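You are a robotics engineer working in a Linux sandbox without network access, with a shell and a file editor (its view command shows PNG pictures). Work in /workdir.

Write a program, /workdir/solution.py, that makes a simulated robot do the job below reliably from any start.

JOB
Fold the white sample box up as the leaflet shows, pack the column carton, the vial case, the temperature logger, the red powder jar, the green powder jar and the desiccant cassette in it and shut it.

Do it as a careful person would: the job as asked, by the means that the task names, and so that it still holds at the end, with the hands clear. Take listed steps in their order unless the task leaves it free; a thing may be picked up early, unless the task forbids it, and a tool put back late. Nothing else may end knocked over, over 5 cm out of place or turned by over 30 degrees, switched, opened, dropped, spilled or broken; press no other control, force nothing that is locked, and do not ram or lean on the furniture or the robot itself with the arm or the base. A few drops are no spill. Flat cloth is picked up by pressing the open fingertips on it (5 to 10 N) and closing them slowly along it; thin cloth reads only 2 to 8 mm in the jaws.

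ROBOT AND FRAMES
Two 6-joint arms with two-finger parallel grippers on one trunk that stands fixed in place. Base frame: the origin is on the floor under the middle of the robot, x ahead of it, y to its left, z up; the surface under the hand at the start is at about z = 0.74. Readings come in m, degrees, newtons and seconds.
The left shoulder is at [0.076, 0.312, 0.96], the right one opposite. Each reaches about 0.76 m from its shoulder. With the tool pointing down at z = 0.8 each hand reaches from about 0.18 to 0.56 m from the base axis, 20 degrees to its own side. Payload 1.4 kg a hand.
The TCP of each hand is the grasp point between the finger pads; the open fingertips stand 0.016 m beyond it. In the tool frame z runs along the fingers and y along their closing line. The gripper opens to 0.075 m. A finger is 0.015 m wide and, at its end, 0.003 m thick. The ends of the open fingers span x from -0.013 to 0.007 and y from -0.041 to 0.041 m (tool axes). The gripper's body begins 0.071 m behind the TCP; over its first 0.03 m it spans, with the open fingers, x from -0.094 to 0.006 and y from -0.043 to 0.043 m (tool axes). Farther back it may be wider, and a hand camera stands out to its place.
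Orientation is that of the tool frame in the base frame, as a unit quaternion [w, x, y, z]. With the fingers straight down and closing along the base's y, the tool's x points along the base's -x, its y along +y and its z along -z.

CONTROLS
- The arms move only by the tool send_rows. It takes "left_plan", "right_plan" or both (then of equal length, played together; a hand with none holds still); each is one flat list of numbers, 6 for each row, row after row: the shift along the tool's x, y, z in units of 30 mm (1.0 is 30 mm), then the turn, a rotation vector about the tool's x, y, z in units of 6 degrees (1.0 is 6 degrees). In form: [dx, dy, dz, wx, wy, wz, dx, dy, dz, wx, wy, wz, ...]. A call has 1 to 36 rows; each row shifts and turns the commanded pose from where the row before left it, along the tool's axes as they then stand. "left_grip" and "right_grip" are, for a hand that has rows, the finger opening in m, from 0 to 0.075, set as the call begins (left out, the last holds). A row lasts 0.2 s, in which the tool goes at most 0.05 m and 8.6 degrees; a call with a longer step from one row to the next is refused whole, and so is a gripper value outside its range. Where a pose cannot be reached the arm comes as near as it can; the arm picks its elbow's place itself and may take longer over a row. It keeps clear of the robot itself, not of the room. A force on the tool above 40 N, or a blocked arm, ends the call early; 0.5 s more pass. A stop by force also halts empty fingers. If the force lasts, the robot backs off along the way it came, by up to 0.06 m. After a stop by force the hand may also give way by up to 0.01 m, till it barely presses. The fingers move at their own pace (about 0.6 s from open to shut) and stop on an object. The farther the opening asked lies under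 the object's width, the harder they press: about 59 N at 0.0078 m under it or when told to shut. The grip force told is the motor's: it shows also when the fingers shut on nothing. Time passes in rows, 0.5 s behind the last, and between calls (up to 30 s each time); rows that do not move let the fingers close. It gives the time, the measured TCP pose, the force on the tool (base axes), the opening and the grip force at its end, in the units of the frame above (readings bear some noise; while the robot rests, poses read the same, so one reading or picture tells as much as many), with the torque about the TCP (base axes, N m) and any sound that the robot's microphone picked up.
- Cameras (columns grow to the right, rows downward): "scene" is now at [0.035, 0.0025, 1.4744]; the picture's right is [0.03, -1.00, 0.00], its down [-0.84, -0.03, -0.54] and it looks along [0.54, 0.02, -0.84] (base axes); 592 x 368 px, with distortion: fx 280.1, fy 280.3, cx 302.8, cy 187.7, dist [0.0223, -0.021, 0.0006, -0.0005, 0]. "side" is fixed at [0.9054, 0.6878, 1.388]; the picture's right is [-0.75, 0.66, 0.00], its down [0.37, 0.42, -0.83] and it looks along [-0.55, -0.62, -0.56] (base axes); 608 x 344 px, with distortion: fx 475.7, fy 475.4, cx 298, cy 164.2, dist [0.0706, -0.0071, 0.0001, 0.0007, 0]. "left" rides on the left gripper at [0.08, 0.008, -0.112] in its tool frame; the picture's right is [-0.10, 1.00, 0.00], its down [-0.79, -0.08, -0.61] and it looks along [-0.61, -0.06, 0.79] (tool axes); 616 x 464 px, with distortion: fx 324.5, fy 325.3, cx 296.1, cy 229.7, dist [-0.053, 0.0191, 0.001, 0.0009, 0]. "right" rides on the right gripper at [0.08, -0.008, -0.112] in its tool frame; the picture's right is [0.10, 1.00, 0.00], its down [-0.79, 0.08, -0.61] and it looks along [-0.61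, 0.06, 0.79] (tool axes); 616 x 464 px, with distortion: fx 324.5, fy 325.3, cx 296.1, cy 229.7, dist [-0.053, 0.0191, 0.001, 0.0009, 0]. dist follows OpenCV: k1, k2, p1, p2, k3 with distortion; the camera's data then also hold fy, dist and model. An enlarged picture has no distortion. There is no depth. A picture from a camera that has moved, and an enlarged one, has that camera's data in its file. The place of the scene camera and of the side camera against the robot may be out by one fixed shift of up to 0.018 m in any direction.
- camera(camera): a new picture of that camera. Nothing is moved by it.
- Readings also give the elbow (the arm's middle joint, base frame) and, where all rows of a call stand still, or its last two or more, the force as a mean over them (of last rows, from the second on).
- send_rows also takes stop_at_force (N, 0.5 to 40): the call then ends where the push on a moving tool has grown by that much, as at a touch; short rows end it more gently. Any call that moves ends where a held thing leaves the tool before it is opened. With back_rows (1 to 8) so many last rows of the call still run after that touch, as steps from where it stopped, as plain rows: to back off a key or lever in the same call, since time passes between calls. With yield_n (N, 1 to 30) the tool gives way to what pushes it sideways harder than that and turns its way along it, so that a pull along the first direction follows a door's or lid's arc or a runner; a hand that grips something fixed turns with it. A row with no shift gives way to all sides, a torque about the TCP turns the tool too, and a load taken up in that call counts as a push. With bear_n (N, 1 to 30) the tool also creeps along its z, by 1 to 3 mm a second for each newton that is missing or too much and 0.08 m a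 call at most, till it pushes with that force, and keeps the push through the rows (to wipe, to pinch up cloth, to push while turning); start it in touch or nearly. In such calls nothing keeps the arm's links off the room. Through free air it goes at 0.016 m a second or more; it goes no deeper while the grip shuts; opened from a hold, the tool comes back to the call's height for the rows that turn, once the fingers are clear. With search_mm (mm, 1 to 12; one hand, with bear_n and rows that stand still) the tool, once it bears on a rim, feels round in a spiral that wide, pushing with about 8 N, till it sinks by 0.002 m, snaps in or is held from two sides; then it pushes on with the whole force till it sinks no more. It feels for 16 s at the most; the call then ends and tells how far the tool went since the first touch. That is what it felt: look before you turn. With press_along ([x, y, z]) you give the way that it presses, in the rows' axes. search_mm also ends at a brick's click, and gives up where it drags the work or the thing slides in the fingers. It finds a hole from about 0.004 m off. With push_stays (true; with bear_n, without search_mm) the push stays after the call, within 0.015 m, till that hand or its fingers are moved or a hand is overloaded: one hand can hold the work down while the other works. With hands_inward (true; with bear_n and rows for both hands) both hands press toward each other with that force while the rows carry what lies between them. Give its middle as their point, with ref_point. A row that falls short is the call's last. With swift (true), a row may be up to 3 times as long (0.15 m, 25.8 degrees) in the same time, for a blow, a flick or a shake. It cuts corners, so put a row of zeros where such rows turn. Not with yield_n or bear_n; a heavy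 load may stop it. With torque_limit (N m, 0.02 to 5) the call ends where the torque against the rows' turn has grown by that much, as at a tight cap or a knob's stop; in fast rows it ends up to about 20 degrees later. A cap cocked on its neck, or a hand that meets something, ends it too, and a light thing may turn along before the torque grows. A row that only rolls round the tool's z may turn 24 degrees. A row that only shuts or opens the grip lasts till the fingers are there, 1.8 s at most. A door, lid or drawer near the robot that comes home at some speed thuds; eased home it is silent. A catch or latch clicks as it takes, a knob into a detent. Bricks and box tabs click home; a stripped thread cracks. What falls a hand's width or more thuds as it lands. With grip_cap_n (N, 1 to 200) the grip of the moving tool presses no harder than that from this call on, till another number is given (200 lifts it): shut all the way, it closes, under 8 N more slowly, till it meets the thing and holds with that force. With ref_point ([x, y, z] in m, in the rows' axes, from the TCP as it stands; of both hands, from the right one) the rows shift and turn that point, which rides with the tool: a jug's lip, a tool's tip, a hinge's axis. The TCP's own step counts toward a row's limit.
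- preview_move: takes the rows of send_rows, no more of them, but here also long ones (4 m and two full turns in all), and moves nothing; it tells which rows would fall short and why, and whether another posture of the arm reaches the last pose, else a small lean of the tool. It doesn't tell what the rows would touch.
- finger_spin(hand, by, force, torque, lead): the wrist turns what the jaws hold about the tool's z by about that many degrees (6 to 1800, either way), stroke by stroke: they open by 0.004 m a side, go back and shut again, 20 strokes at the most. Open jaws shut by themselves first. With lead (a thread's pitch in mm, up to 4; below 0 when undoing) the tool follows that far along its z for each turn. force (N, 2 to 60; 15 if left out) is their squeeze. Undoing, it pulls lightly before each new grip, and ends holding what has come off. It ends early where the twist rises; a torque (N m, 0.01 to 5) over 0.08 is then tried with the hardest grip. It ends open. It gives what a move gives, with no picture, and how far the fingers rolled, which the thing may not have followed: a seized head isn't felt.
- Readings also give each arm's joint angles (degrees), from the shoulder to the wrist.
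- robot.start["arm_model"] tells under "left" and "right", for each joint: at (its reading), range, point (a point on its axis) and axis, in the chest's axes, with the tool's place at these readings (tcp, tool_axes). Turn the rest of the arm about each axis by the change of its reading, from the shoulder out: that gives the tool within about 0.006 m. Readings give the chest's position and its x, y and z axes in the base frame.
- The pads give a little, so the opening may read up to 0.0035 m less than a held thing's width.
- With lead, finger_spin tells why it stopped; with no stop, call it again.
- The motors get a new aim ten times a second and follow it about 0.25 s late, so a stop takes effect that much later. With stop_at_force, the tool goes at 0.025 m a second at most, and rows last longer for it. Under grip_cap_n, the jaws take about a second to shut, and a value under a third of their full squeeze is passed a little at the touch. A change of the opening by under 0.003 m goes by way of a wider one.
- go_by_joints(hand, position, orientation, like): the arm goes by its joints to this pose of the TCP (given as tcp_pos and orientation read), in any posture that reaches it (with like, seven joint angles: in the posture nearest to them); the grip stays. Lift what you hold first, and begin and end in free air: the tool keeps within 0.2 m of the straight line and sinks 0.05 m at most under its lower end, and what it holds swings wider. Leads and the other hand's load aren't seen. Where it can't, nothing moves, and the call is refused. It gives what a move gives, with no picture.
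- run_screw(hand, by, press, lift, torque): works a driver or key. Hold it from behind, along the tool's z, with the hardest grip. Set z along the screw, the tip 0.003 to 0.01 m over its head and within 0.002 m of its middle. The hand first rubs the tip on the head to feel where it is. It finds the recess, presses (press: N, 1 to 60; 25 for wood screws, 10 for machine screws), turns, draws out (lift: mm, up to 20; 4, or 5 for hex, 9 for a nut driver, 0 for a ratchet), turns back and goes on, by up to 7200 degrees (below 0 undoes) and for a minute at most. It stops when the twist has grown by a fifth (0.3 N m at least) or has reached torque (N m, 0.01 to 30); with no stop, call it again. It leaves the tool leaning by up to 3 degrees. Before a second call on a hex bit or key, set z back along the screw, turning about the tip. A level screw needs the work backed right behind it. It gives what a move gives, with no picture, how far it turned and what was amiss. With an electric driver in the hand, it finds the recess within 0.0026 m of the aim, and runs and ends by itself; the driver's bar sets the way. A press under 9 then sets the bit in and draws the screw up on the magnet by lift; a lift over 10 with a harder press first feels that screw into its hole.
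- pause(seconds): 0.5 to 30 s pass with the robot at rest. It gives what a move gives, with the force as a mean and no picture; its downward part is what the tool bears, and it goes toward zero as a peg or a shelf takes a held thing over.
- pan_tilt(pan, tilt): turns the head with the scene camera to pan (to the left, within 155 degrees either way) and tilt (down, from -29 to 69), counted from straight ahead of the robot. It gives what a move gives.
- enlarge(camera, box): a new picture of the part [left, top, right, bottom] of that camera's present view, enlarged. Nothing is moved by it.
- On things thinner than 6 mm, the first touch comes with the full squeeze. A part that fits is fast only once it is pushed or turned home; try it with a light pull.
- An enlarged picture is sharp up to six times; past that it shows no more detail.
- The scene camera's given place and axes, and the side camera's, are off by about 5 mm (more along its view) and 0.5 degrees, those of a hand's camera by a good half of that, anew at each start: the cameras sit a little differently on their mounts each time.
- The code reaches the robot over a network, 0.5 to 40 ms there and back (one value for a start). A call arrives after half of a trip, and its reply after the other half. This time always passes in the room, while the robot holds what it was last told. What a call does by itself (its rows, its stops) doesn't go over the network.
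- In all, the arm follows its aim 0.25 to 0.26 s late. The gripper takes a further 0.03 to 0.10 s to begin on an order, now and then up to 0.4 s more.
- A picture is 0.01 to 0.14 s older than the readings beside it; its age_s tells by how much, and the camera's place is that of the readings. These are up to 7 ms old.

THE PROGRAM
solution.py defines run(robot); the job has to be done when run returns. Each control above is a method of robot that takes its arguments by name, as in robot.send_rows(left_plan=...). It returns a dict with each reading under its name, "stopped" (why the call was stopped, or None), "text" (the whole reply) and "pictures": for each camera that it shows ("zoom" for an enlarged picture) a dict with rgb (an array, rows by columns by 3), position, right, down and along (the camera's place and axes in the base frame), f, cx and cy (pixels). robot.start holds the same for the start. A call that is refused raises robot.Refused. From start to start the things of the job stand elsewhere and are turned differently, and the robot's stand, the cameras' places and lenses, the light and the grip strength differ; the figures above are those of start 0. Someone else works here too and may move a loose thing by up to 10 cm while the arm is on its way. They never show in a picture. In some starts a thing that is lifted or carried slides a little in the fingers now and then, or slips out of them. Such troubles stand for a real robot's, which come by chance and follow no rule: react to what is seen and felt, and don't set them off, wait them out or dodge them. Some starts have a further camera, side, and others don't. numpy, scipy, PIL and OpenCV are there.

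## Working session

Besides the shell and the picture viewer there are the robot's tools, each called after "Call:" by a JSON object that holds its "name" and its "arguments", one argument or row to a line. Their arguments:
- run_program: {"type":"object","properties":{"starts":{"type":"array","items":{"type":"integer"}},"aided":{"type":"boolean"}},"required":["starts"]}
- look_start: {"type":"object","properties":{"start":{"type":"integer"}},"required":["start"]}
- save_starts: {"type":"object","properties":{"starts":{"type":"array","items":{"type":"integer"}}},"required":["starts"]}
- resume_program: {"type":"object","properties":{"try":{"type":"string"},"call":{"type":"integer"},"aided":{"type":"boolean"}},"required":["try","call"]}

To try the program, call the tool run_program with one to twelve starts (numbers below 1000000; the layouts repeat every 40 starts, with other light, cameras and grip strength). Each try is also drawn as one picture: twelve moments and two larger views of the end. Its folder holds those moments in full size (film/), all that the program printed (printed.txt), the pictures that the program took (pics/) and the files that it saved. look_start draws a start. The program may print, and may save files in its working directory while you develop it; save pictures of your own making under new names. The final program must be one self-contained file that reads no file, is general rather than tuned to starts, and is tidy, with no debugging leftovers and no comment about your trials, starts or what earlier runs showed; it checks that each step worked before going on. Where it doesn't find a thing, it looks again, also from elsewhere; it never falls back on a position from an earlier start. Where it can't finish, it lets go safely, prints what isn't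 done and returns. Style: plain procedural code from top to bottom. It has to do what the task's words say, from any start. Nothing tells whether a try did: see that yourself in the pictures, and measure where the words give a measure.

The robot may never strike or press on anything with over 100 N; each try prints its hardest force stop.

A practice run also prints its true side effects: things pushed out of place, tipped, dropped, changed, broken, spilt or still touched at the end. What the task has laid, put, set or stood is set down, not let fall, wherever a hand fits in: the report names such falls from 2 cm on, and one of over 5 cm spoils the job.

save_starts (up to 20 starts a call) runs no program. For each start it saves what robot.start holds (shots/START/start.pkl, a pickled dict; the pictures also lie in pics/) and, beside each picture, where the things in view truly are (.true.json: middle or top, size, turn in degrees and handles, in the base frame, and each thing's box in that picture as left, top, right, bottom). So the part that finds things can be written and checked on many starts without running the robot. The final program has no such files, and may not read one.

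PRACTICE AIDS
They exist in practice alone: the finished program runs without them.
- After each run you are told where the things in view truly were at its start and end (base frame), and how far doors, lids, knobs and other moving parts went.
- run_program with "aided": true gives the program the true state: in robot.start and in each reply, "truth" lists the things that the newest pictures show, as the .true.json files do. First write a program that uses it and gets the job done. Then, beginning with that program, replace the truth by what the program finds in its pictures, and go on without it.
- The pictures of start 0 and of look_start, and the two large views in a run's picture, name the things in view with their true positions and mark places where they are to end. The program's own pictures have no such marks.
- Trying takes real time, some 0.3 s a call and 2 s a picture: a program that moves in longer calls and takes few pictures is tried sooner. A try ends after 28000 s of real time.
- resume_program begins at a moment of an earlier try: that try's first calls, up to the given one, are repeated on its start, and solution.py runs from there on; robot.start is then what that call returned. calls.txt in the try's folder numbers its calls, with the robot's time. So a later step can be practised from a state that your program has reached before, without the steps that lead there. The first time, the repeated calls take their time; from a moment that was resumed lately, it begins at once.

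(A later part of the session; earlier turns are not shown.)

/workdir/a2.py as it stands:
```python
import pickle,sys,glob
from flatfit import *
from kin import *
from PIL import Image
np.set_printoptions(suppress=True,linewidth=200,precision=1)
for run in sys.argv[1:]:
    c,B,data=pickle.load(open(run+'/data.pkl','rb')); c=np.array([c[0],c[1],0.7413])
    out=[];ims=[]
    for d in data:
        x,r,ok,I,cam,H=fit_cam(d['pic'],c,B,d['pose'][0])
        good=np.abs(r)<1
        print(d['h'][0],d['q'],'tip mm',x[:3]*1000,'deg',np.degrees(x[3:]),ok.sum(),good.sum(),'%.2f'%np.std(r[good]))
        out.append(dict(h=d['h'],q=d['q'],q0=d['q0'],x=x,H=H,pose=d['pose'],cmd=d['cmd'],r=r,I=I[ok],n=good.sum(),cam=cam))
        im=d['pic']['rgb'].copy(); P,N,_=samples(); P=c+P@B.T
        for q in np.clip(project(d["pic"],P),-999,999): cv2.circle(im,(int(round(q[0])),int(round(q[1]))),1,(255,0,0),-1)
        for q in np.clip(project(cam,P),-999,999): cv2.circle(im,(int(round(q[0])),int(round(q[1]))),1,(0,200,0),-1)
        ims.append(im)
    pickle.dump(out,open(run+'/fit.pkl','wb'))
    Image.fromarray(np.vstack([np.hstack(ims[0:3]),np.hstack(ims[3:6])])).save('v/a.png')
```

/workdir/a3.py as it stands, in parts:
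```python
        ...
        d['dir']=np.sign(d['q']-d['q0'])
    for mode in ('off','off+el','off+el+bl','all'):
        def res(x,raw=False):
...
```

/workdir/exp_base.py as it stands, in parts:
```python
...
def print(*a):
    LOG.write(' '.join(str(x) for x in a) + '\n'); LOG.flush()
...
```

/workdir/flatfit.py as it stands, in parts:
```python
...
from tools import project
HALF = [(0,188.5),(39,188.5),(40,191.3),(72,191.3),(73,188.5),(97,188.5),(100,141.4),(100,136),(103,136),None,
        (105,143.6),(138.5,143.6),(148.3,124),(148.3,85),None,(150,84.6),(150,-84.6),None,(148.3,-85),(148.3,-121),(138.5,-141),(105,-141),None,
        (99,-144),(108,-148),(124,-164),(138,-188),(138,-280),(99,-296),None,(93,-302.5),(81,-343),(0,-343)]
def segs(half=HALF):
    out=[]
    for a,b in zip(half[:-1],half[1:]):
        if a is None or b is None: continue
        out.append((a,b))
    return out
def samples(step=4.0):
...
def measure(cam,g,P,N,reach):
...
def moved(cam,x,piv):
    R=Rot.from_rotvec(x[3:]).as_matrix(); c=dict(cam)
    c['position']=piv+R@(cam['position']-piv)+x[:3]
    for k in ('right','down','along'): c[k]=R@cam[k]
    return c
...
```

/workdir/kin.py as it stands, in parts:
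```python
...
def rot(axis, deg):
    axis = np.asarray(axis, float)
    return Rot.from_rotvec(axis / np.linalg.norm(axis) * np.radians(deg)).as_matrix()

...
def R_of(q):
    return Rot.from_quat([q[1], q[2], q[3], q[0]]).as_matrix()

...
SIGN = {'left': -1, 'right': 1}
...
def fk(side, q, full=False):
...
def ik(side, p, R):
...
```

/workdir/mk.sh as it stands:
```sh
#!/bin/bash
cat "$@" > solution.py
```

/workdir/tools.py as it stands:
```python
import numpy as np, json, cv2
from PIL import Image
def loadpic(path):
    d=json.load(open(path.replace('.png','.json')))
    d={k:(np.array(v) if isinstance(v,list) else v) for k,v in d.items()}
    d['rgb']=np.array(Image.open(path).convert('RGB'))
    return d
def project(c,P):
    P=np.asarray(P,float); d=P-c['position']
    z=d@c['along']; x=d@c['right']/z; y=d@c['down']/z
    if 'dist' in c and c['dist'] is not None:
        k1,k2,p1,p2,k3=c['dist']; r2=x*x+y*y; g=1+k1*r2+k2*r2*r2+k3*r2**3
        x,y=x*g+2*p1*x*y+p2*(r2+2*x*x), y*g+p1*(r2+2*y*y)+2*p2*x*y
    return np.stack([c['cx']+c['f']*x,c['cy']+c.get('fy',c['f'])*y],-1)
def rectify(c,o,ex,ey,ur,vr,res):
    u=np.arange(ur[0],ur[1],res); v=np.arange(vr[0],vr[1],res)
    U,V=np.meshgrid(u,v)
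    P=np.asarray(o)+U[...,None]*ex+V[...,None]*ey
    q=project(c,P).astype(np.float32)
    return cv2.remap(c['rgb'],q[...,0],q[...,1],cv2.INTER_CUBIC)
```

```bash
cd /workdir; cat > a4.py <<'EOF'
import pickle,sys
import flatfit
from flatfit import *
from kin import *
from scipy.optimize import least_squares
np.set_printoptions(suppress=True,linewidth=200,precision=2)
S=segs()
P0,N0,I=samples(3.0)
# parameter along the segment
T=np.zeros(len(P0))
for i,(a,b) in enumerate(S):
    m=I==i; a=np.array(a);b=np.array(b)
    pp=np.stack([np.abs(P0[m,0]),P0[m,1]],1)*1000
    T[m]=(pp-a)@(b-a)/((b-a)@(b-a))
obs=[]
for run in sys.argv[1:]:
    c,B,data=pickle.load(open(run+'/data.pkl','rb')); c=np.array([c[0],c[1],0.7413])
    out=pickle.load(open(run+'/fit.pkl','rb'))
    for d,o in zip(data,out):
        if o['n']<0.85*len(o['r']): continue
        g=cv2.GaussianBlur(d['pic']['rgb'].astype(np.float32).mean(2),(0,0),0.7)
        cam=o['cam']; P=c+P0@B.T; N=N0@B.T
        m,n,ok=measure(cam,g,P,N,4)
        piv=d['pose'][0]
        f=lambda x,dn=0:((project(moved(cam,x,piv),P[ok]+N[ok]*dn)-m[ok])*n[ok]).sum(1)
        r=f(np.zeros(6)); J=np.stack([(f(e*1e-5)-r)/1e-5 for e in np.eye(6)],1)
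        s=(f(np.zeros(6),1e-4)-r)/0.1
        K=np.zeros((ok.sum(),2*len(S)+1)); K[np.arange(ok.sum()),2*I[ok]]=s*(1-T[ok]); K[np.arange(ok.sum()),2*I[ok]+1]=s*T[ok]; K[:,-1]=1
        obs.append((r,J,K,o['x']))
y=np.zeros(2*len(S)+1); xs=[np.zeros(6) for o in obs]
for it in range(15):
    A=np.eye(len(y))*0.02; b=np.zeros(len(y)); keep=[]
    # anchor: side edge at 150
    for k,(a_,b_) in enumerate(S):
        if a_==(150,84.6): A[2*k,2*k]+=1e4; A[2*k+1,2*k+1]+=1e4
    for (r,J,K,x0),x in zip(obs,xs):
        e=r+J@x+K@y; w=1/(1+(e/(0.4+2*0.7**it))**2)**2
        H=J.T@(J*w[:,None])+np.diag(1/np.array([.01]*3+[.06]*3)**2)*0.1; Hi=np.linalg.inv(H); JK=J.T@(K*w[:,None])
        A+=K.T@(K*w[:,None])-JK.T@Hi@JK; b+=K.T@(w*r)-JK.T@Hi@(J.T@(w*r)); keep.append((Hi,w))
    y=-np.linalg.solve(A,b)
    xs=[-Hi@(J.T@(w*(r+K@y))) for (r,J,K,_),(Hi,w) in zip(obs,keep)]
e=np.concatenate([r+J@x+K@y for (r,J,K,_),x in zip(obs,xs)]); print('med',np.median(np.abs(e)),'px bias',y[-1])
for i,(a,b) in enumerate(S):
    a=np.array(a,float);b=np.array(b,float);t=(b-a)/np.linalg.norm(b-a);n=np.array([-t[1],t[0]])
    if (I==i).any(): print(a,b,'->',a+n*y[2*i],b+n*y[2*i+1], sum((np.abs(K[:,2*i])>0).sum() for _,_,K,_ in obs))
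EOF
python3 a4.py runs/004_start1 runs/004_start16
```

```text
med 0.0830157687919364 px bias 0.03448847316574689
[  0.  188.5] [ 39.  188.5] -> [  0.   186.64] [ 39.   186.66] 1002
[ 40.  191.3] [ 72.  191.3] -> [ 40.   189.69] [ 72.   189.74] 706
[ 73.  188.5] [ 97.  188.5] -> [ 73.   186.69] [ 97.   186.66] 419
[ 97.  188.5] [100.  141.4] -> [ 96.06 188.44] [ 99.07 141.34] 1014
[105.  143.6] [138.5 143.6] -> [105.   142.18] [138.5  142.16] 645
[138.5 143.6] [148.3 124. ] -> [137.59 143.15] [147.38 123.54] 370
[148.3 124. ] [148.3  85. ] -> [148.14 124.  ] [148.07  85.  ] 774
[150.   84.6] [150.  -84.6] -> [150.   84.6] [150.  -84.6] 4134
[148.3 -85. ] [ 148.3 -121. ] -> [147.98 -85.  ] [ 148.14 -121.  ] 687
[ 148.3 -121. ] [ 138.5 -141. ] -> [ 148.01 -120.86] [ 138.07 -140.79] 296
[ 138.5 -141. ] [ 105. -141.] -> [ 138.5  -140.85] [ 105.   -140.89] 646
[  99. -144.] [ 108. -148.] -> [  99.2  -143.55] [ 108.92 -145.94] 139
[ 108. -148.] [ 124. -164.] -> [ 109.53 -146.47] [ 125.11 -162.89] 399
[ 124. -164.] [ 138. -188.] -> [ 124.83 -163.52] [ 138.08 -187.95] 423
[ 138. -188.] [ 138. -280.] -> [ 137.43 -188.  ] [ 137.39 -280.  ] 1288
[ 138. -280.] [  99. -296.] -> [ 137.33 -278.36] [  98.08 -293.76] 578
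[  93.  -302.5] [  81. -343.] -> [  92.12 -302.24] [  80.08 -342.73] 614
[  81. -343.] [   0. -343.] -> [  81.   -340.36] [   0.   -340.37] 1140
```

```bash
cd /workdir; python3 - <<'EOF'
import re
s=open('flatfit.py').read()
a=s.index('HALF = ['); b=s.index('def segs')
s=s[:a]+'''HALF = [(0,186.7),(39,186.7),(40,189.7),(72,189.7),(73,186.7),(96.2,186.7),(99.1,141.4),None,
        (105,142.2),(138.1,142.2),(148.1,122.1),(148.1,85),None,(150,84.6),(150,-84.6),None,(148.1,-85),(148.1,-121),(138.0,-140.9),(105,-140.9),None,
        (99.2,-143.5),(109.2,-146.1),(125,-163.2),(137.4,-186.6),(137.4,-278.3),(98.1,-293.8),None,(92.1,-302.2),(80.8,-340.4),(0,-340.4)]
'''+s[b:]
open('flatfit.py','w').write(s)
EOF
python3 a2.py runs/004_start1 runs/004_start16 > /dev/null; sed -i "s/for mode in ('off','off+el','off+el+bl','all')/for mode in ('off','off+el','all')/" a3.py; python3 a3.py runs/004_start1 runs/004_start16
```

```text
runs/004_start1 right 24 off rms [0.81 0.81 0.58 0.25 0.22 0.21] cost 166
    off [-1.   -0.08  0.78 -1.01 -1.43 -1.34] cam [ 0.91  1.76 -3.97  0.23 -0.15 -0.04] el [0. 0. 0. 0. 0. 0.] bl  dir 
runs/004_start1 right 24 off+el rms [0.55 0.82 0.42 0.2  0.16 0.21] cost 123
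    off [-1.   -0.38  0.37 -0.21 -1.32 -1.44] cam [ 1.56  1.81 -1.51  0.08 -0.17 -0.04] el [-0.    0.04 -0.04  0.74  0.43  5.41] bl  dir 
runs/004_start1 right 24 all rms [0.48 0.73 0.4  0.18 0.13 0.1 ] cost 68
    off [-0.94 -0.35  0.34 -0.27 -1.34 -1.37] cam [ 1.14  1.65 -1.58  0.12 -0.18 -0.04] el [ 0.    0.04 -0.04  0.51 -0.07  0.07] bl [-0.   -0.04  0.04  0.1   0.03  0.23] dir [-0.12 -0.05 -0.04 -0.02 -0.09 -0.15]
runs/004_start1 left 10 off rms [0.65 1.15 1.47 0.15 0.26 0.22] cost 97
    off [-0.26  0.71  0.47  0.43  1.16 -0.51] cam [-2.41 -2.   -1.96 -0.71 -0.06  0.03] el [0. 0. 0. 0. 0. 0.] bl  dir 
runs/004_start1 left 10 off+el rms [0.7  1.18 1.4  0.13 0.16 0.23] cost 89
    off [-0.2   0.88  0.29  0.39  1.4  -0.39] cam [-1.52 -1.9  -1.83 -0.5   0.02  0.03] el [-0.   -0.02  0.01  0.38  0.08  0.45] bl  dir 
runs/004_start1 left 10 all rms [0.23 0.42 1.59 0.13 0.08 0.14] cost 51
    off [ 0.13  0.31  0.04  0.74  1.44 -0.04] cam [-2.26 -1.07  0.5  -0.43 -0.1   0.01] el [-0.    0.05 -0.12  0.45 -0.83  0.08] bl [-0.    0.03  0.    0.33  0.3   0.25] dir [-0.18  0.03  0.12  0.    0.04 -0.08]
runs/004_start16 right 22 off rms [0.61 0.64 0.54 0.2  0.17 0.18] cost 130
    off [ 0.66 -0.39  0.96 -1.42  1.41 -3.03] cam [ 0.31  1.32 -8.45 -0.21 -0.06 -0.06] el [0. 0. 0. 0. 0. 0.] bl  dir 
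runs/004_start16 right 22 off+el rms [0.6  0.59 0.44 0.17 0.13 0.17] cost 100
    off [ 0.65 -0.68  0.64 -0.91  1.48 -3.15] cam [ 0.59  1.64 -6.92 -0.31 -0.06 -0.06] el [ 0.    0.03 -0.01  0.62  0.22  2.31] bl  dir 
runs/004_start16 right 22 all rms [0.41 0.47 0.37 0.15 0.12 0.07] cost 62
    off [ 0.74 -0.6   0.52 -0.85  1.46 -3.11] cam [ 0.25  1.49 -6.8  -0.28 -0.09 -0.06] el [-0.    0.04 -0.02  0.47 -0.72  0.01] bl [ 0.   -0.07  0.06  0.08  0.18  0.22] dir [-0.11 -0.06 -0.01  0.03 -0.05 -0.07]
runs/004_start16 left 10 off rms [0.97 0.87 0.9  0.12 0.15 0.17] cost 72
    off [0.37 0.22 0.37 0.32 2.04 0.84] cam [ 0.3   1.21 -6.8  -0.11 -0.36 -0.03] el [0. 0. 0. 0. 0. 0.] bl  dir 
runs/004_start16 left 10 off+el rms [1.04 0.77 0.82 0.12 0.14 0.17] cost 61
    off [ 0.44  0.44 -0.23  0.21  2.18  1.01] cam [ 1.19  1.07 -6.71 -0.04 -0.36 -0.03] el [-0.   -0.01  0.06  0.58 -0.26  1.38] bl  dir 
runs/004_start16 left 10 all rms [0.35 0.36 0.88 0.08 0.11 0.1 ] cost 27
    off [ 0.45  0.91 -0.68  0.08  2.09  0.9 ] cam [ 0.9   1.98 -8.21 -0.07 -0.35 -0.04] el [-0.   -0.03  0.09  0.21 -0.1   0.02] bl [ 0.    0.1  -0.07  0.3   0.05 -0.04] dir [-0.18 -0.03 -0.03 -0.06 -0.06 -0.1 ]
```

```bash
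cd /workdir; cat > a5.py <<'EOF'
import pickle,sys,numpy as np,cv2
from tools import project
from kin import *
from PIL import Image
np.set_printoptions(suppress=True,linewidth=200,precision=2)
ims=[]
for run in sys.argv[1:]:
    c,B,data=pickle.load(open(run+'/data.pkl','rb'))
    for h in ('right','left'):
        D=[d for d in data if d['h']==h]
        mx=np.median(np.array([d['pic']['rgb'] for d in D]),0).astype(np.uint8)
        d=D[0]; p,R=d['pose']; cam=d['pic']
        print(run,h,cam['f'],cam['cx'],cam['cy'],mx.shape,R.T@(cam['position']-p)*1000,R.T@cam['along'])
        im=cv2.resize(mx,None,fx=3,fy=3,interpolation=cv2.INTER_CUBIC)
        for sy in (-1,1):
            for pt in ([0,0.0375*sy,0.016],[0,0.0375*sy,0]):
                q=project(cam,p+R@np.array(pt)); cv2.circle(im,(int(q[0]*3+1),int(q[1]*3+1)),3,(255,0,0),-1)
        q=project(cam,p)*3
        ims.append(im[int(q[1])-200:int(q[1])+200,int(q[0])-400:int(q[0])+400])
Image.fromarray(np.vstack([np.hstack(ims[0:2]),np.hstack(ims[2:4])])).save('v/a.png')
EOF
python3 a5.py runs/004_start1 runs/004_start16
```

```text
runs/004_start1 right 324.5 296.1 229.7 (464, 616, 3) [  80.28   -7.57 -110.83] [-0.61  0.06  0.79]
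runs/004_start1 left 324.5 296.1 229.7 (464, 616, 3) [  80.51    8.   -112.34] [-0.61 -0.06  0.79]
runs/004_start16 right 324.5 296.1 229.7 (464, 616, 3) [  80.01   -8.2  -110.56] [-0.61  0.06  0.79]
runs/004_start16 left 324.5 296.1 229.7 (464, 616, 3) [  79.12    8.36 -112.07] [-0.61 -0.06  0.79]
```

View /workdir/v/a.png

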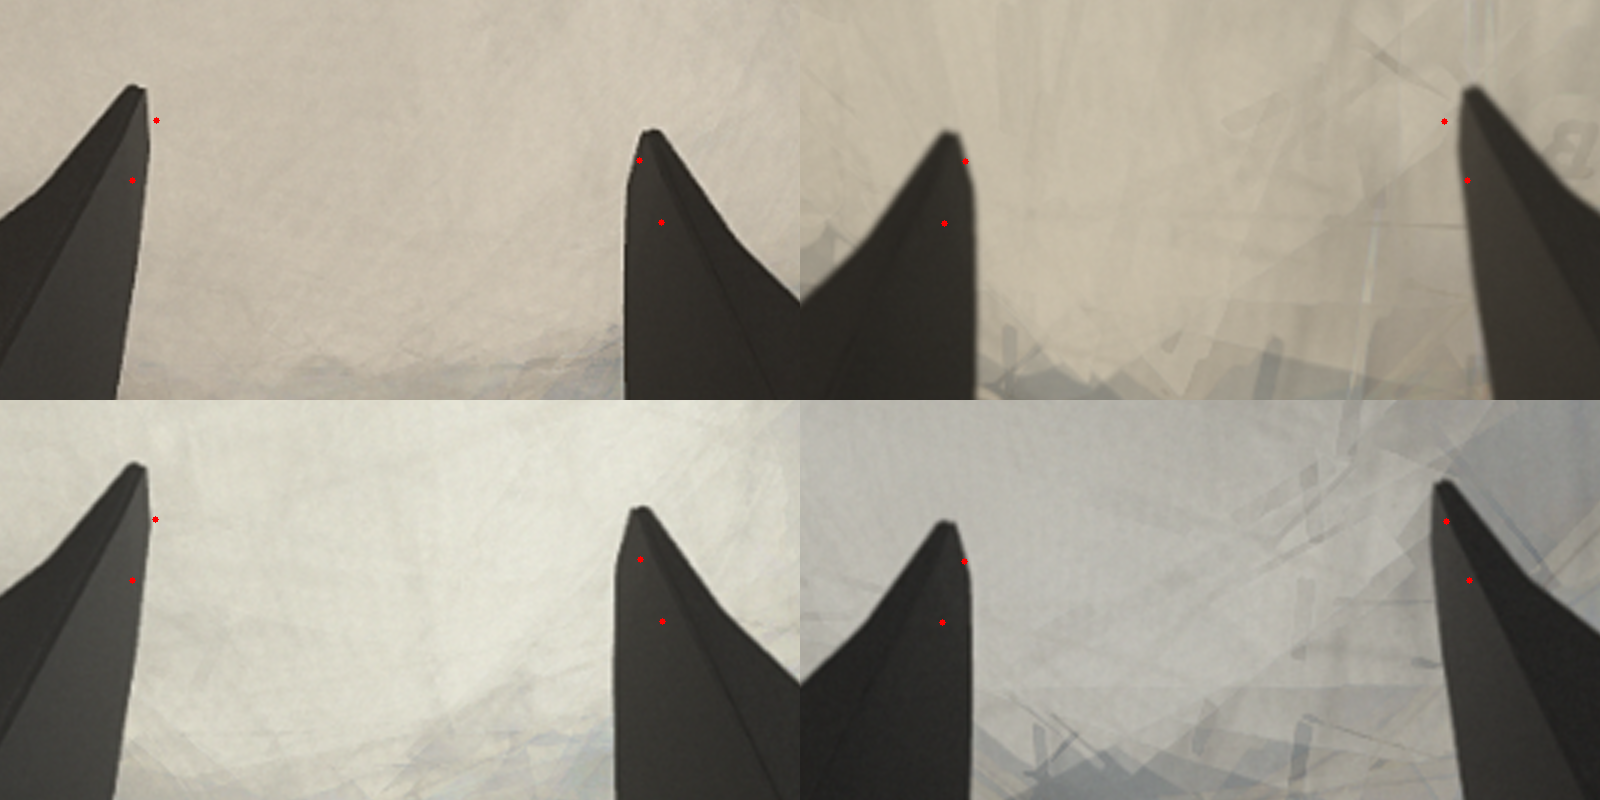

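```bash
cd /workdir; python3 - <<'EOF'
import pickle,numpy as np
from kin import *
np.set_printoptions(suppress=True,linewidth=200,precision=2)
for run in ('runs/004_start1','runs/004_start16'):
    c,B,data=pickle.load(open(run+'/data.pkl','rb'))
    for h in ('right','left'):
        E=[];D=[];
        for d in data:
            if d['h']!=h: continue
            e=ik(h,*d['pose'])[0]-ik(h,*d['cmd'])[0]; dq=d['q']-d['q0']
            E.append(e);D.append(dq)
        E=np.array(E);D=np.array(D)
        print(run,h,'mean',E.mean(0),'lag',(E*np.sign(D)).mean(0),'sd',(E*np.sign(D)).std(0),'max',np.abs(E).max(0))
    if run.endswith('1'):
        for e,d in list(zip(E,D))[:10]: print('   ',e,d)
EOF
```

```text
runs/004_start1 right mean [-0.17 -0.13  0.11 -0.03 -0.18 -0.05] lag [-0.11 -0.46 -0.31 -0.15 -0.39 -0.27] sd [0.2  0.22 0.28 0.26 0.26 0.2 ] max [0.45 0.81 0.83 0.77 0.73 0.75]
runs/004_start1 left mean [ 0.03 -0.02  0.09 -0.04 -0.01  0.06] lag [-0.2  -0.77 -0.46 -0.19 -0.35 -0.3 ] sd [0.12 0.15 0.27 0.31 0.1  0.15] max [0.36 1.04 0.9  0.7  0.54 0.46]
    [-0.14 -0.74  0.83 -0.45  0.3   0.05] [ 17.3  37.7 -21.  -21.5 -43.7  14.7]
    [ 0.27  0.75 -0.28  0.12 -0.31 -0.28] [ -1.1 -20.7  40.3 -31.3  14.    4.7]
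    [-0.28 -1.04  0.9  -0.51 -0.54  0.14] [  8.1  17.8 -43.3  23.7   5.5 -13. ]
    [ 0.07  0.72 -0.15  0.09 -0.34  0.36] [ -4.  -13.5  14.2  -2.5  12.4 -49.8]
    [-0.36  0.78 -0.45  0.26 -0.33 -0.34] [ 25.   -8.2  17.2  -9.7  20.9 127.5]
    [ 0.29 -0.99  0.71 -0.47  0.34  0.45] [-10.7  20.9 -39.8  24.2  -9.7 -63.3]
    [-0.01  0.6  -0.55  0.7   0.2  -0.41] [ -4.1 -27.1  71.6 -68.1 -16.7  26.3]
    [ 0.29 -0.61  0.14 -0.17  0.36  0.38] [-18.4  36.1 -74.4  76.4 -11.9 -12.2]
    [ 0.27  0.9  -0.38  0.02  0.5   0.46] [-15.4 -21.2  45.  -25.  -21.4 -30.2]
    [-0.06 -0.61  0.15  0.03 -0.25 -0.21] [ 29.4  25.2 -53.2  25.5  17.5   3.4]
runs/004_start16 right mean [-0.   -0.2   0.22 -0.1  -0.12  0.04] lag [-0.17 -0.55 -0.47 -0.28 -0.27 -0.23] sd [0.12 0.23 0.26 0.25 0.24 0.18] max [0.45 1.08 1.01 0.76 0.63 0.59]
runs/004_start16 left mean [ 0.01 -0.07  0.09  0.06 -0.06  0.04] lag [-0.15 -0.84 -0.58 -0.2  -0.46 -0.31] sd [0.09 0.22 0.36 0.39 0.11 0.09] max [0.35 1.2  1.45 0.75 0.66 0.43]
```

```bash
cd /workdir
cat > mot.py <<'EOF'
import pickle, time
S = {}
CMD = {}
CAL = {h: np.zeros(12) for h in ('left', 'right')}
ELASTIC = np.array([0, 0.04, -0.04, 0.65, 0.35, 0])
LAG = np.array([0.15, 0.6, 0.45, 0.2, 0.35, 0.28])
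DOWN = np.diag([-1.0, 1, -1])
TABLE = 0.74
def gravity(h, q):
    p, R, pts, ax = fk(h, q, True)
    ms = [(1.25, (pts[1] + pts[2]) / 2, 1), (0.85, (pts[2] + pts[3]) / 2, 2), (0.46, (pts[3] + pts[4]) / 2, 3), (0.35, pts[4], 4), (0.75, pts[4] + R @ np.array([0.005, 0, 0.08]), 5)]
    return np.array([sum(np.cross(c - pts[j], [0, 0, -9.81 * m]) @ ax[j] for m, c, k in ms if k >= j) for j in range(6)])
def to_true(h, pose):
    q = ik(h, *pose)[0]
    return fk(h, q + CAL[h][:6] + ELASTIC * gravity(h, q))
def to_read(h, pose):
    q, m = ik(h, *pose)
    if m < 1: print('  !! margin', h, np.round(q), round(m, 1))
    return fk(h, q - CAL[h][:6] - ELASTIC * gravity(h, q))
def note(r):
    S['r'] = r
    return r
def reading(h):
    r = S['r']; return np.array(r[h + '_tcp_pos']), R_of(r[h + '_orientation'])
def meas(h):
    return to_true(h, reading(h))
def aim(h):
    return to_true(h, CMD[h])
def joints(h):
    return np.delete(np.array(S['r'][h + '_joint angles']), 2)
def init(robot):
    S['robot'] = robot; note(robot.start); S['calls'] = 0
    for h in ('left', 'right'): CMD[h] = reading(h)
def interp(a, b, n):
    rv = Rot.from_matrix(a[1].T @ b[1]).as_rotvec()
    return [(a[0] + (b[0] - a[0]) * (i + 1) / n, a[1] @ Rot.from_rotvec(rv * (i + 1) / n).as_matrix()) for i in range(n)]
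def nsteps(a, b, step, ang):
    return max(1, int(np.ceil(max(np.linalg.norm(b[0] - a[0]) / step, np.degrees(Rot.from_matrix(a[1].T @ b[1]).magnitude()) / ang))))
def to_rows(a, poses):
    out = []
    for b in poses:
        out += list(a[1].T @ (b[0] - a[0]) / 0.03) + list(np.degrees(Rot.from_matrix(a[1].T @ b[1]).as_rotvec()) / 6)
        a = b
    return [float(v) for v in out]
def call(name, **kw):
    S['calls'] += 1
    return getattr(S['robot'], name)(**kw)
def plan(h, ways, step, ang):
    poses = []; a = aim(h)
    for b in ways:
        poses += interp(a, b, nsteps(a, b, step, ang)); a = b
    return [to_read(h, b) for b in poses]
def send(plans, grips={}, **kw):
    n = max(len(v) for v in plans.values())
    plans = {h: v + [v[-1]] * (n - len(v)) for h, v in plans.items()}
    for i in range(0, n, 36):
        args = {h + '_plan': to_rows(CMD[h], v[i:i + 36]) for h, v in plans.items()}
        args.update({h + '_grip': float(g) for h, g in grips.items() if g is not None})
        r = note(call('send_rows', **args, **kw))
        for h, v in plans.items(): CMD[h] = v[i:i + 36][-1]
        extra = [l for l in r['text'].split('\n') if not l.startswith(('t:', 'left_', 'right_', 'chest', 'head', 'left joints', 'right joints'))]
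        if extra: print('  TEXT', extra)
        if r['stopped']:
            print('  STOP', r['stopped'])
            for h in plans: CMD[h] = reading(h)
            break
    return r
def path(h, ways, step=0.04, ang=7.5, grip=None, **kw):
    return send({h: plan(h, ways, step, ang)}, {h: grip}, **kw)
def go(h, p, R=None, **kw):
    return path(h, [(np.array(p, float), aim(h)[1] if R is None else R)], **kw)
def hold(h, n=1, grip=None, **kw):
    return send({h: [CMD[h]] * n}, {h: grip}, **kw)
def settle(h, pose, tries=3, tol=0.0008):
    want = ik(h, *to_read(h, pose))[0]
    for i in range(tries):
        p, R = meas(h)
        if np.linalg.norm(p - pose[0]) < tol and np.degrees(Rot.from_matrix(R.T @ pose[1]).magnitude()) < 0.4: break
        q = ik(h, *reading(h))[0]; qc = ik(h, *CMD[h])[0]; e = want - q
        new = np.where(np.abs(e) > 0.08, want + np.sign(e) * np.maximum(LAG, np.sign(e) * (qc - q)), qc)
        send({h: [fk(h, new)]})
def place(h, p, R, **kw):
    go(h, p, R, **kw); settle(h, (np.array(p, float), R))
def swing(h, p, R, **kw):
    q0 = ik(h, *aim(h))[0]; q = ik(h, np.array(p, float), R)[0]
    return path(h, [fk(h, q0 + (q - q0) * t) for t in np.linspace(0, 1, 5)[1:]], **kw)
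def park(h):
    swing(h, [0.12, -0.53 * SIGN[h], 1.0], rot(Z, -60 * SIGN[h]) @ DOWN)
LOG = open('log.txt', 'w')
def print(*a):
    LOG.write(' '.join(str(x) for x in a) + '\n'); LOG.flush()
np.set_printoptions(suppress=True, linewidth=200, precision=1)
def truth_box(r):
    for t in r['truth']:
        if t['name'] == 'white sample box':
            return np.array(t['centre'][:2] + [TABLE]), rot(Z, t['yaw'] - 180)
SHORT = {'right side': 'nS', 'left side': 'fS', 'right front ear': 'nFE', 'left front ear': 'fFE', 'right back ear': 'nBE', 'left back ear': 'fBE', 'front wall': 'F', 'wall top': 'T', 'inner wall': 'I', 'back wall': 'B', 'lid': 'L', 'right lid wing': 'nW', 'left lid wing': 'fW', 'lid flap': 'LF'}
def angles(r):
    out = ' '.join('%s=%.0f' % (SHORT.get(t['name'][17:], t['name']), t['now']) for t in r.get('truth', []) if 'now' in t and abs(t['now']) > 0.6)
    for t in r.get('truth', []):
        if t['name'] == 'white sample box': out += ' box %s %s tilt %s' % (t['centre'], t['yaw'], t['tilt'])
    return out
def show(h, tag=''):
    c, B = S['box']; p, R = meas(h); r = S['r']; a = aim(h)
    tip = B.T @ (p + R @ Z * 0.016 - c) * 1000
    print('#%d' % S['calls'], tag, h[0], 'tip', tip, 'lag', B.T @ (p - a[0]) * 1000, np.degrees(B.T @ Rot.from_matrix(R @ a[1].T).as_rotvec()), 'F', B.T @ r[h + '_ft_force'], 'o %.1f g %.1f |' % (r[h + '_opening'] * 1000, r[h + '_grip_force']), angles(r))
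def zoom(cam, P, half=50):
    c = S['pics'][cam]; d = P - c['position']; z = d @ c['along']; H, W = c['rgb'].shape[:2]
    u = c['cx'] + c['f'] * (d @ c['right']) / z; v = c['cy'] + c['f'] * (d @ c['down']) / z
    hv = half * H / W
    u = min(max(u, half), W - half); v = min(max(v, hv), H - hv)
    return call('enlarge', camera=cam, box=[int(u - half), int(v - hv), int(u + half), int(v + hv)])
def bp(x, y, z):
    c, B = S['box']; return c + B @ np.array([x, y, z]) / 1000
def br(R):
    return S['box'][1] @ R
def at(pt, R, local=(0, 0, 16)):
    """pose with the tool point `local` (mm) at the box point pt (mm); R in box axes"""
    R = br(R); return bp(*pt) - R @ np.array(local, float) / 1000, R
def begin(robot):
    init(robot); S['pics'] = robot.start['pictures']; S['box'] = truth_box(robot.start)
    CAL['right'][:6] = [-1, -0.38, 0.37, -0.25, -1.32, -1.44]; CAL['left'][:6] = [-0.2, 0.75, 0.29, 0.2, 1.4, -0.39]
EOF
cat > e3.py <<'EOF'
def run(robot):
    begin(robot); h = 'right'
    park('left')
    R0 = rot(Z, 90) @ DOWN
    w = 70
    inner = (-3, -w / 2, 16)      # tool -y is box +x
    # tilt so that the outer finger is 2.4 mm lower than the inner one
    R = rot(Y, -2.0) @ R0
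    swing(h, *at((-90, 0, 60), R, inner), grip=w / 1000)
    place(h, *at((-90, 0, 12), R, inner)); show(h, 'above')
    for z in (8, 5, 2, -1, -4, -7, -10):
        go(h, *at((-90, 0, z), R, inner)); show(h, 'down %d' % z)
    call('camera', camera=h); zoom('side', bp(-100, 0, 20), 60)
    r = hold(h, 6, grip=0.0, grip_cap_n=4); show(h, 'closed')
    call('camera', camera=h)
    ww = r[h + '_opening'] * 1000
    for a in (5, 10, 20, 30, 40):
        go(h, *at((-90 - (w - ww) / 2, 0, -10), rot(Y, a) @ R0, (-3, -ww / 2, 16)), ang=4); show(h, 'roll %d' % a)
    call('camera', camera=h); zoom('side', bp(-100, 0, 20), 60)
    hold(h, 3, grip=0.075); show(h, 'open')
    go(h, aim(h)[0] + Z * 0.08); show(h, 'up')
    note(call('pause', seconds=5)); show(h, 'later')
    zoom('side', bp(-100, 0, 20), 60)
EOF
./mk.sh kin.py mot.py e3.py
cat > last.sh <<'EOF'
#!/bin/bash
d=$(ls -dt /workdir/runs/*/ | head -1); echo $d; cat $d/log.txt | cut -c1-${1:-230}; cat $d/printed.txt | tail -8; ls $d/pics | grep png | tr '\n' ' '
EOF
cat > mont.py <<'EOF'
import sys,glob,os
from PIL import Image,ImageDraw
# usage: mont.py [run dir or -] cols scale names...
d=sys.argv[1]
if d=='-': d=max(glob.glob('/workdir/runs/*/'),key=os.path.getmtime)
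cols=int(sys.argv[2]); sc=float(sys.argv[3]); names=sys.argv[4:]
fs=[]
for n in names or ['']:
    fs+=sorted(f for f in glob.glob(f'{d}/pics/{n}*.png') if names or not os.path.basename(f).startswith('000'))
ims=[Image.open(f).convert('RGB') for f in fs]
w=int(max(i.width for i in ims)*sc); h=int(max(i.height for i in ims)*sc)
W=Image.new('RGB',(w*cols,h*((len(ims)+cols-1)//cols)))
for i,(im,f) in enumerate(zip(ims,fs)):
    im=im.resize((int(im.width*sc),int(im.height*sc)),Image.LANCZOS); ImageDraw.Draw(im).text((3,3),os.path.basename(f)[:-4],fill=(255,0,0))
    W.paste(im,((i%cols)*w,(i//cols)*h))
W.save('/workdir/v/a.png'); print(W.size)
EOF
chmod +x last.sh
```

```text
(no output)
```

Call:
{"name": "run_program", "arguments": {
  "starts": [1],
  "aided": true
}}

```text
start 1: the program ran to its end; ended at 35 s after 28 calls; force stops 0; side effects: none; picture: runs/005_start1/film.png
truly, at the start (base frame, m): white sample box middle [0.371, -0.174, 0.741], turned 164.0 degrees; column carton middle [0.503, 0.162, 0.754], turned -82.0 degrees; white sample box inside top [0.371, -0.176, 0.743], turned 164.0 degrees; vial case middle [0.43, 0.198, 0.754], turned -91.0 degrees; temperature logger middle [0.438, 0.105, 0.752], turned -5.0 degrees; red powder jar middle [0.358, 0.2, 0.754], turned -85.0 degrees; green powder jar middle [0.366, 0.101, 0.754], turned -85.0 degrees; desiccant cassette middle [0.304, 0.146, 0.753], turned -90.0 degrees; steel sample tray middle [0.404, 0.154, 0.746], turned -85.0 degrees; white sample box right front ear middle [0.28, -0.032, 0.741], turned to -0.0 degrees (shut 90.0, open 0.0); white sample box right side middle [0.25, -0.141, 0.741], turned to 0.0 degrees (shut 90.0, open 0.0); white sample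 box front wall middle [0.401, -0.067, 0.741], turned to -0.0 degrees (shut 90.0, open 0.0); white sample box wall top middle [0.408, -0.041, 0.741], turned to -0.0 degrees (shut 90.0, open 0.0); white sample box inner wall middle [0.415, -0.015, 0.741], turned to -0.0 degrees (shut 90.0, open 0.0); white sample box right back ear middle [0.221, -0.247, 0.741], turned to 0.0 degrees (shut 90.0, open 0.0); white sample box back wall middle [0.341, -0.281, 0.741], turned to -0.0 degrees (shut 90.0, open 0.0)
truly, at the end (base frame, m): white sample box middle [0.359, -0.171, 0.741], turned 166.0 degrees; column carton middle [0.503, 0.162, 0.754], turned -82.0 degrees; white sample box inside top [0.359, -0.173, 0.743], turned 166.0 degrees; vial case middle [0.43, 0.198, 0.754], turned -91.0 degrees; temperature logger middle [0.438, 0.105, 0.752], turned -5.0 degrees; red powder jar middle [0.358, 0.2, 0.754], turned -85.0 degrees; green powder jar middle [0.366, 0.101, 0.754], turned -85.0 degrees; desiccant cassette middle [0.304, 0.146, 0.753], turned -90.0 degrees; white sample box right side middle [0.237, -0.14, 0.742], turned to 0.1 degrees (shut 90.0, open 0.0); white sample box right back ear middle [0.21, -0.246, 0.742], turned to 0.1 degrees (shut 90.0, open 0.0); white sample box right front ear middle [0.266, -0.031, 0.742], turned to 0.0 degrees (shut 90.0, open 0.0); white sample box front wall middle [0.387, -0.064, 0.742], turned to 0.1 degrees (shut 90.0, open 0.0); white sample box back wall middle [0.331, -0.278, 0.741], turned to 0.0 degrees (shut 90.0, open 0.0); white sample box wall top middle [0.394, -0.037, 0.742], turned to 0.0 degrees (shut 90.0, open 0.0); white sample box inner wall middle [0.4, -0.011, 0.742], turned to 0.0 degrees (shut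 90.0, open 0.0); white sample box right lid wing middle [0.192, -0.355, 0.742], turned to 0.0 degrees (shut 90.0, open 0.0)
truly, parts that move: white sample box right front ear turns from 90 (shut) to 0 (open) degrees: -0 at the start, -0 to -0 on the way, 0 at the end; white sample box right side turns from 90 (shut) to 0 (open) degrees: 0 at the start, 0 to 7.1 on the way, 0.1 at the end; white sample box front wall turns from 90 (shut) to 0 (open) degrees: -0 at the start, -0 to 0.1 on the way, 0.1 at the end; white sample box wall top turns from 90 (shut) to 0 (open) degrees: -0 at the start, -0 to -0 on the way, 0 at the end; white sample box inner wall turns from 90 (shut) to 0 (open) degrees: -0 at the start, -0 to -0 on the way, 0 at the end; white sample box right back ear turns from 90 (shut) to 0 (open) degrees: 0 at the start, 0 to 0.1 on the way, 0.1 at the end; white sample box back wall turns from 90 (shut) to 0 (open) degrees: -0 at the start, -0 to -0 on the way, 0 at the end; white sample box left front ear turns from 90 (shut) to 0 (open) degrees: -0 at the start, -0 to -0 on the way, -0 at the end
```

```bash
cd /workdir; ./last.sh; python3 mont.py - 3 0.8
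```

```text
/workdir/runs/005_start1/
#6 above r tip [-125.2   -0.9   11.2] lag [-1.3 -4.7 -2.8] [-1.   0.4 -0.3] F [-0.  -0.2 -1. ] o 69.9 g 0.0 |  box [0.371, -0.174, 0.741] 164.0 tilt 0
#7 down 8 r tip [-123.8    0.7    9.4] lag [1.1 3.4 2.6] [ 0.8 -0.3  0.1] F [ 0.2 -0.3 -0.2] o 69.9 g 0.1 |  box [0.371, -0.174, 0.741] 164.0 tilt 0
#8 down 5 r tip [-124.9   -1.3    5.6] lag [0.1 1.5 1.8] [ 0.7 -0.1  0.1] F [-0.5 -0.1  0.7] o 69.9 g 0.1 |  box [0.371, -0.174, 0.741] 164.0 tilt 0
#9 down 2 r tip [-124.6   -1.3    2.8] lag [0.4 1.6 2. ] [ 0.5 -0.1  0.1] F [ 0.1 -0.5  0.6] o 69.9 g 0.1 |  box [0.371, -0.174, 0.741] 164.0 tilt 0
#10 down -1 r tip [-124.3   -0.8    1.8] lag [0.7 2.  4. ] [ 0.7 -0.1  0.1] F [-0.5 -0.4  4. ] o 69.9 g 0.1 |  box [0.371, -0.174, 0.741] 164.0 tilt 0
#11 down -4 r tip [-124.    -1.2    1.6] lag [1.  1.6 6.8] [ 0.6 -0.1  0.1] F [0.4 0.3 9. ] o 69.9 g 0.0 |  box [0.371, -0.174, 0.741] 164.0 tilt 0
#12 down -7 r tip [-124.3   -1.     1.4] lag [0.7 1.9 9.6] [ 0.5 -0.   0.1] F [-0.7 -0.2  9.5] o 69.9 g 0.2 |  box [0.371, -0.174, 0.741] 164.0 tilt 0
#13 down -10 r tip [-124.6   -0.8    1.1] lag [ 0.4  2.1 12.3] [0.4 0.  0.1] F [-1.4 -0.4 14.7] o 69.9 g 0.1 |  box [0.371, -0.174, 0.741] 164.0 tilt 0
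#16 closed r tip [-122.9   -0.8    1.3] lag [ 2.   2.2 12.5] [ 0.  -0.4  0.1] F [-2.5  0.6 12.8] o 56.4 g 6.3 |  box [0.368, -0.173, 0.741] 165.0 tilt 0
#18 roll 5 r tip [-122.7   -0.5    4.2] lag [ 1.8  2.4 11.7] [ 0.1 -1.2  0.1] F [-2.5  0.2  9.6] o 56.4 g 4.8 | nS=7 box [0.368, -0.173, 0.741] 165.0 tilt 0
#19 roll 10 r tip [-118.3    0.2    5.5] lag [ 5.9  3.2 10.7] [ 0.  -1.5 -0.1] F [-1.2  0.9  7.7] o 39.4 g 0.0 |  box [0.366, -0.171, 0.741] 165.0 tilt 0
#20 roll 20 r tip [-116.5    0.4    6.5] lag [6.4 3.2 7. ] [ 0.4 -1.8 -0.1] F [0.7 0.  1.6] o 18.4 g 0.1 |  box [0.361, -0.169, 0.741] 165.0 tilt 0
#21 roll 30 r tip [-121.2   -3.     5.7] lag [-0.1  0.   1.7] [-0.1 -0.7 -0.1] F [-0.7 -0.8  0.6] o 0.0 g 41.4 |  box [0.358, -0.17, 0.741] 166.0 tilt 0
#22 roll 40 r tip [-117.9   -2.2    9.8] lag [0.3 0.8 1.9] [ 0.  -0.8  0.2] F [-1.1 -0.7  1.1] o 0.0 g 41.9 |  box [0.358, -0.17, 0.741] 166.0 tilt 0
#25 open r tip [-135.4   -1.5   29.8] lag [-16.    1.2  20.7] [-1.3  5.1 -2.4] F [-0.6  2.2  5.9] o 74.5 g 0.0 |  box [0.358, -0.17, 0.741] 166.0 tilt 0
#26 up r tip [-119.4   -3.7   85.1] lag [-0.9 -0.8 -3.2] [-0.3  0.7 -0.6] F [ 0.  -0.7 -1. ] o 75.1 g 0.0 |  box [0.359, -0.171, 0.741] 166.0 tilt 0
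#27 later r tip [-119.2   -3.4   85.5] lag [-0.7 -0.5 -2.8] [-0.3  0.7 -0.6] F [-0.3  0.4 -0.2] o 75.1 g 0.0 |  box [0.359, -0.171, 0.741] 166.0 tilt 0
000_left.png 000_right.png 000_scene.png 000_side.png 016_right.png 017_zoom.png 020_right.png 027_right.png 028_zoom.png 033_zoom.png (1476, 742)
```

View /workdir/v/a.png

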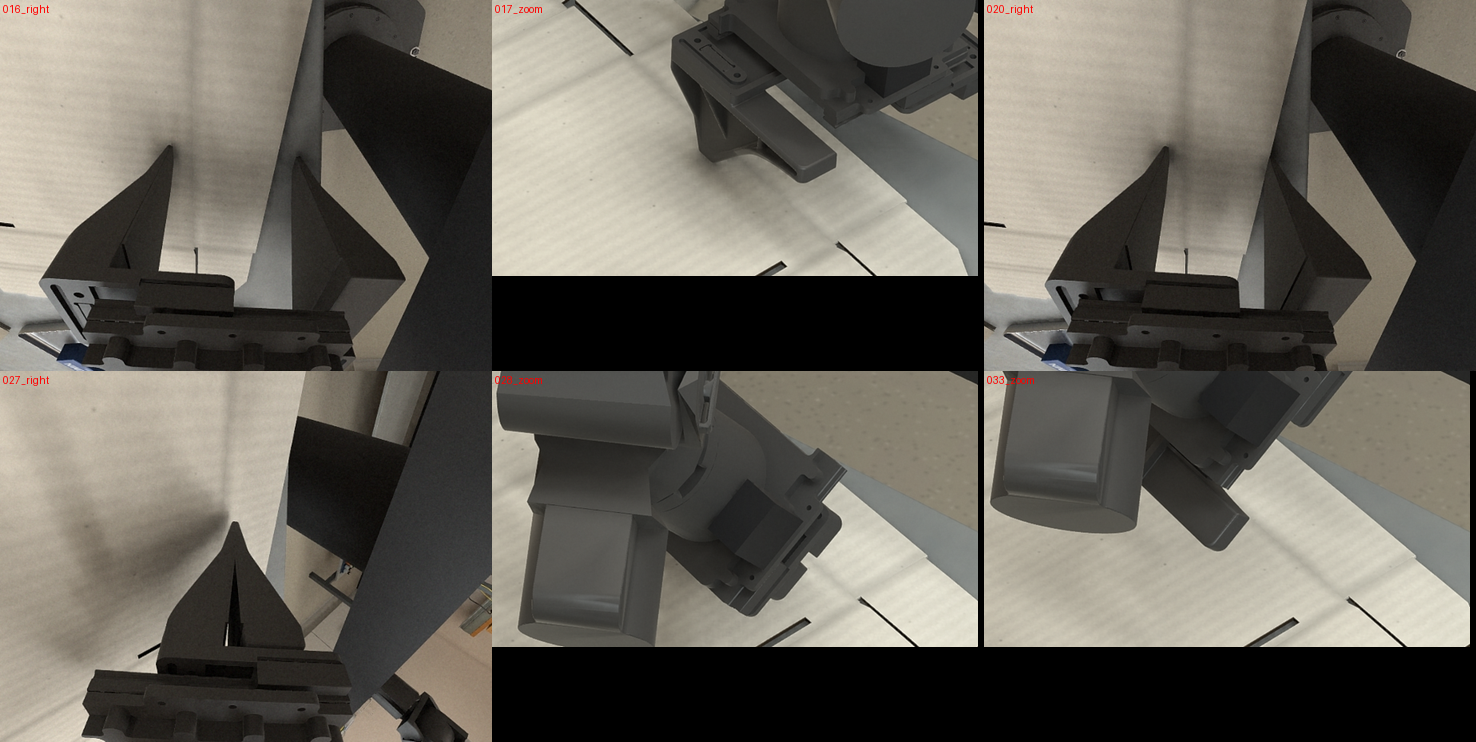

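```bash
cd /workdir; cat > e4.py <<'EOF'
def run(robot):
    begin(robot); h = 'right'
    R0 = rot(Z, 90) @ DOWN
    outer = (-3, 37.5, 16)
    R = rot(Y, -15) @ R0
    swing(h, *at((-162, -30, 50), R, outer), grip=0.075)
    RL = rot(X, -40) @ rot(Z, -90) @ DOWN
    swing('left', *at((20, 60, 100), RL), grip=0.0)
    go('left', *at((20, 60, 10), RL)); go('left', *at((20, 60, -12), RL), step=0.01); show('left', 'hold')
    go(h, *at((-160, -30, 8), R, outer)); show(h, 'above')
    go(h, *at((-160, -30, -4), R, outer), step=0.006); show(h, 'down')
    for x in (-150, -146, -142):
        go(h, *at((x, -30, -3), R, outer), step=0.006); show(h, 'in')
    call('camera', camera=h)
    for a in (3, 6, 10, 15, 20, 30, 45):
        a_ = np.radians(a); L = 48.5 - 8
        go(h, *at((-101.5 - L * np.cos(a_), -30, 48.5 * np.sin(a_) - 1), R, outer), step=0.005); show(h, 'arc %d' % a)
    call('camera', camera=h)
    go(h, *at((-165, -30, 30), R, outer), step=0.01); show(h, 'back')
    note(call('pause', seconds=5)); show(h, 'later')
    zoom('scene', bp(-100, 0, 20), 60)
EOF
./mk.sh kin.py mot.py e4.py
```

```text
(no output)
```

Call:
{"name": "run_program", "arguments": {
  "starts": [1],
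  "aided": true
}}

```text
start 1: the program ran to its end; ended at 26 s after 21 calls; force stops 0; side effects: sample box is still touched; picture: runs/006_start1/film.png
truly, at the start (base frame, m): white sample box middle [0.371, -0.174, 0.741], turned 164.0 degrees; column carton middle [0.503, 0.162, 0.754], turned -82.0 degrees; white sample box inside top [0.371, -0.176, 0.743], turned 164.0 degrees; vial case middle [0.43, 0.198, 0.754], turned -91.0 degrees; temperature logger middle [0.438, 0.105, 0.752], turned -5.0 degrees; red powder jar middle [0.358, 0.2, 0.754], turned -85.0 degrees; green powder jar middle [0.366, 0.101, 0.754], turned -85.0 degrees; desiccant cassette middle [0.304, 0.146, 0.753], turned -90.0 degrees; steel sample tray middle [0.404, 0.154, 0.746], turned -85.0 degrees; white sample box right front ear middle [0.28, -0.032, 0.741], turned to -0.0 degrees (shut 90.0, open 0.0); white sample box right side middle [0.25, -0.141, 0.741], turned to 0.0 degrees (shut 90.0, open 0.0); white sample box front wall middle [0.401, -0.067, 0.741], turned to -0.0 degrees (shut 90.0, open 0.0); white sample box wall top middle [0.408, -0.041, 0.741], turned to -0.0 degrees (shut 90.0, open 0.0); white sample box inner wall middle [0.415, -0.015, 0.741], turned to -0.0 degrees (shut 90.0, open 0.0); white sample box right back ear middle [0.221, -0.247, 0.741], turned to 0.0 degrees (shut 90.0, open 0.0); white sample box back wall middle [0.341, -0.281, 0.741], turned to -0.0 degrees (shut 90.0, open 0.0)
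truly, at the end (base frame, m): white sample box middle [0.371, -0.175, 0.741], turned 164.0 degrees; column carton middle [0.503, 0.162, 0.754], turned -82.0 degrees; white sample box inside top [0.371, -0.177, 0.743], turned 164.0 degrees; vial case middle [0.43, 0.198, 0.754], turned -91.0 degrees; temperature logger middle [0.438, 0.105, 0.752], turned -5.0 degrees; red powder jar middle [0.358, 0.2, 0.754], turned -85.0 degrees; green powder jar middle [0.366, 0.101, 0.754], turned -85.0 degrees; desiccant cassette middle [0.304, 0.146, 0.753], turned -90.0 degrees; white sample box front wall middle [0.401, -0.068, 0.741], turned to 0.0 degrees (shut 90.0, open 0.0); white sample box wall top middle [0.408, -0.042, 0.742], turned to -0.0 degrees (shut 90.0, open 0.0); white sample box inner wall middle [0.416, -0.016, 0.742], turned to -0.0 degrees (shut 90.0, open 0.0); white sample box left front ear middle [0.522, -0.1, 0.741], turned to 0.0 degrees (shut 90.0, open 0.0); white sample box right side middle [0.25, -0.141, 0.741], turned to 0.0 degrees (shut 90.0, open 0.0); white sample box left side middle [0.492, -0.209, 0.741], turned to 0.0 degrees (shut 90.0, open 0.0); white sample box right back ear middle [0.221, -0.247, 0.741], turned to 0.0 degrees (shut 90.0, open 0.0); white sample box right front ear middle [0.28, -0.033, 0.741], turned to 0.0 degrees (shut 90.0, open 0.0)
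truly, parts that move: white sample box right front ear turns from 90 (shut) to 0 (open) degrees: -0 at the start, -0 to -0 on the way, 0 at the end; white sample box right side turns from 90 (shut) to 0 (open) degrees: 0 at the start, 0 to 0 on the way, 0 at the end; white sample box front wall turns from 90 (shut) to 0 (open) degrees: -0 at the start, -0 to -0 on the way, 0 at the end; white sample box wall top turns from 90 (shut) to 0 (open) degrees: -0 at the start, -0 to -0 on the way, -0 at the end; white sample box inner wall turns from 90 (shut) to 0 (open) degrees: -0 at the start, -0 to -0 on the way, -0 at the end; white sample box right back ear turns from 90 (shut) to 0 (open) degrees: 0 at the start, 0 to 0 on the way, 0 at the end; white sample box back wall turns from 90 (shut) to 0 (open) degrees: -0 at the start, -0 to -0 on the way, -0 at the end; white sample box right lid wing turns from 90 (shut) to 0 (open) degrees: 0 at the start, 0 to 0 on the way, 0 at the end
```

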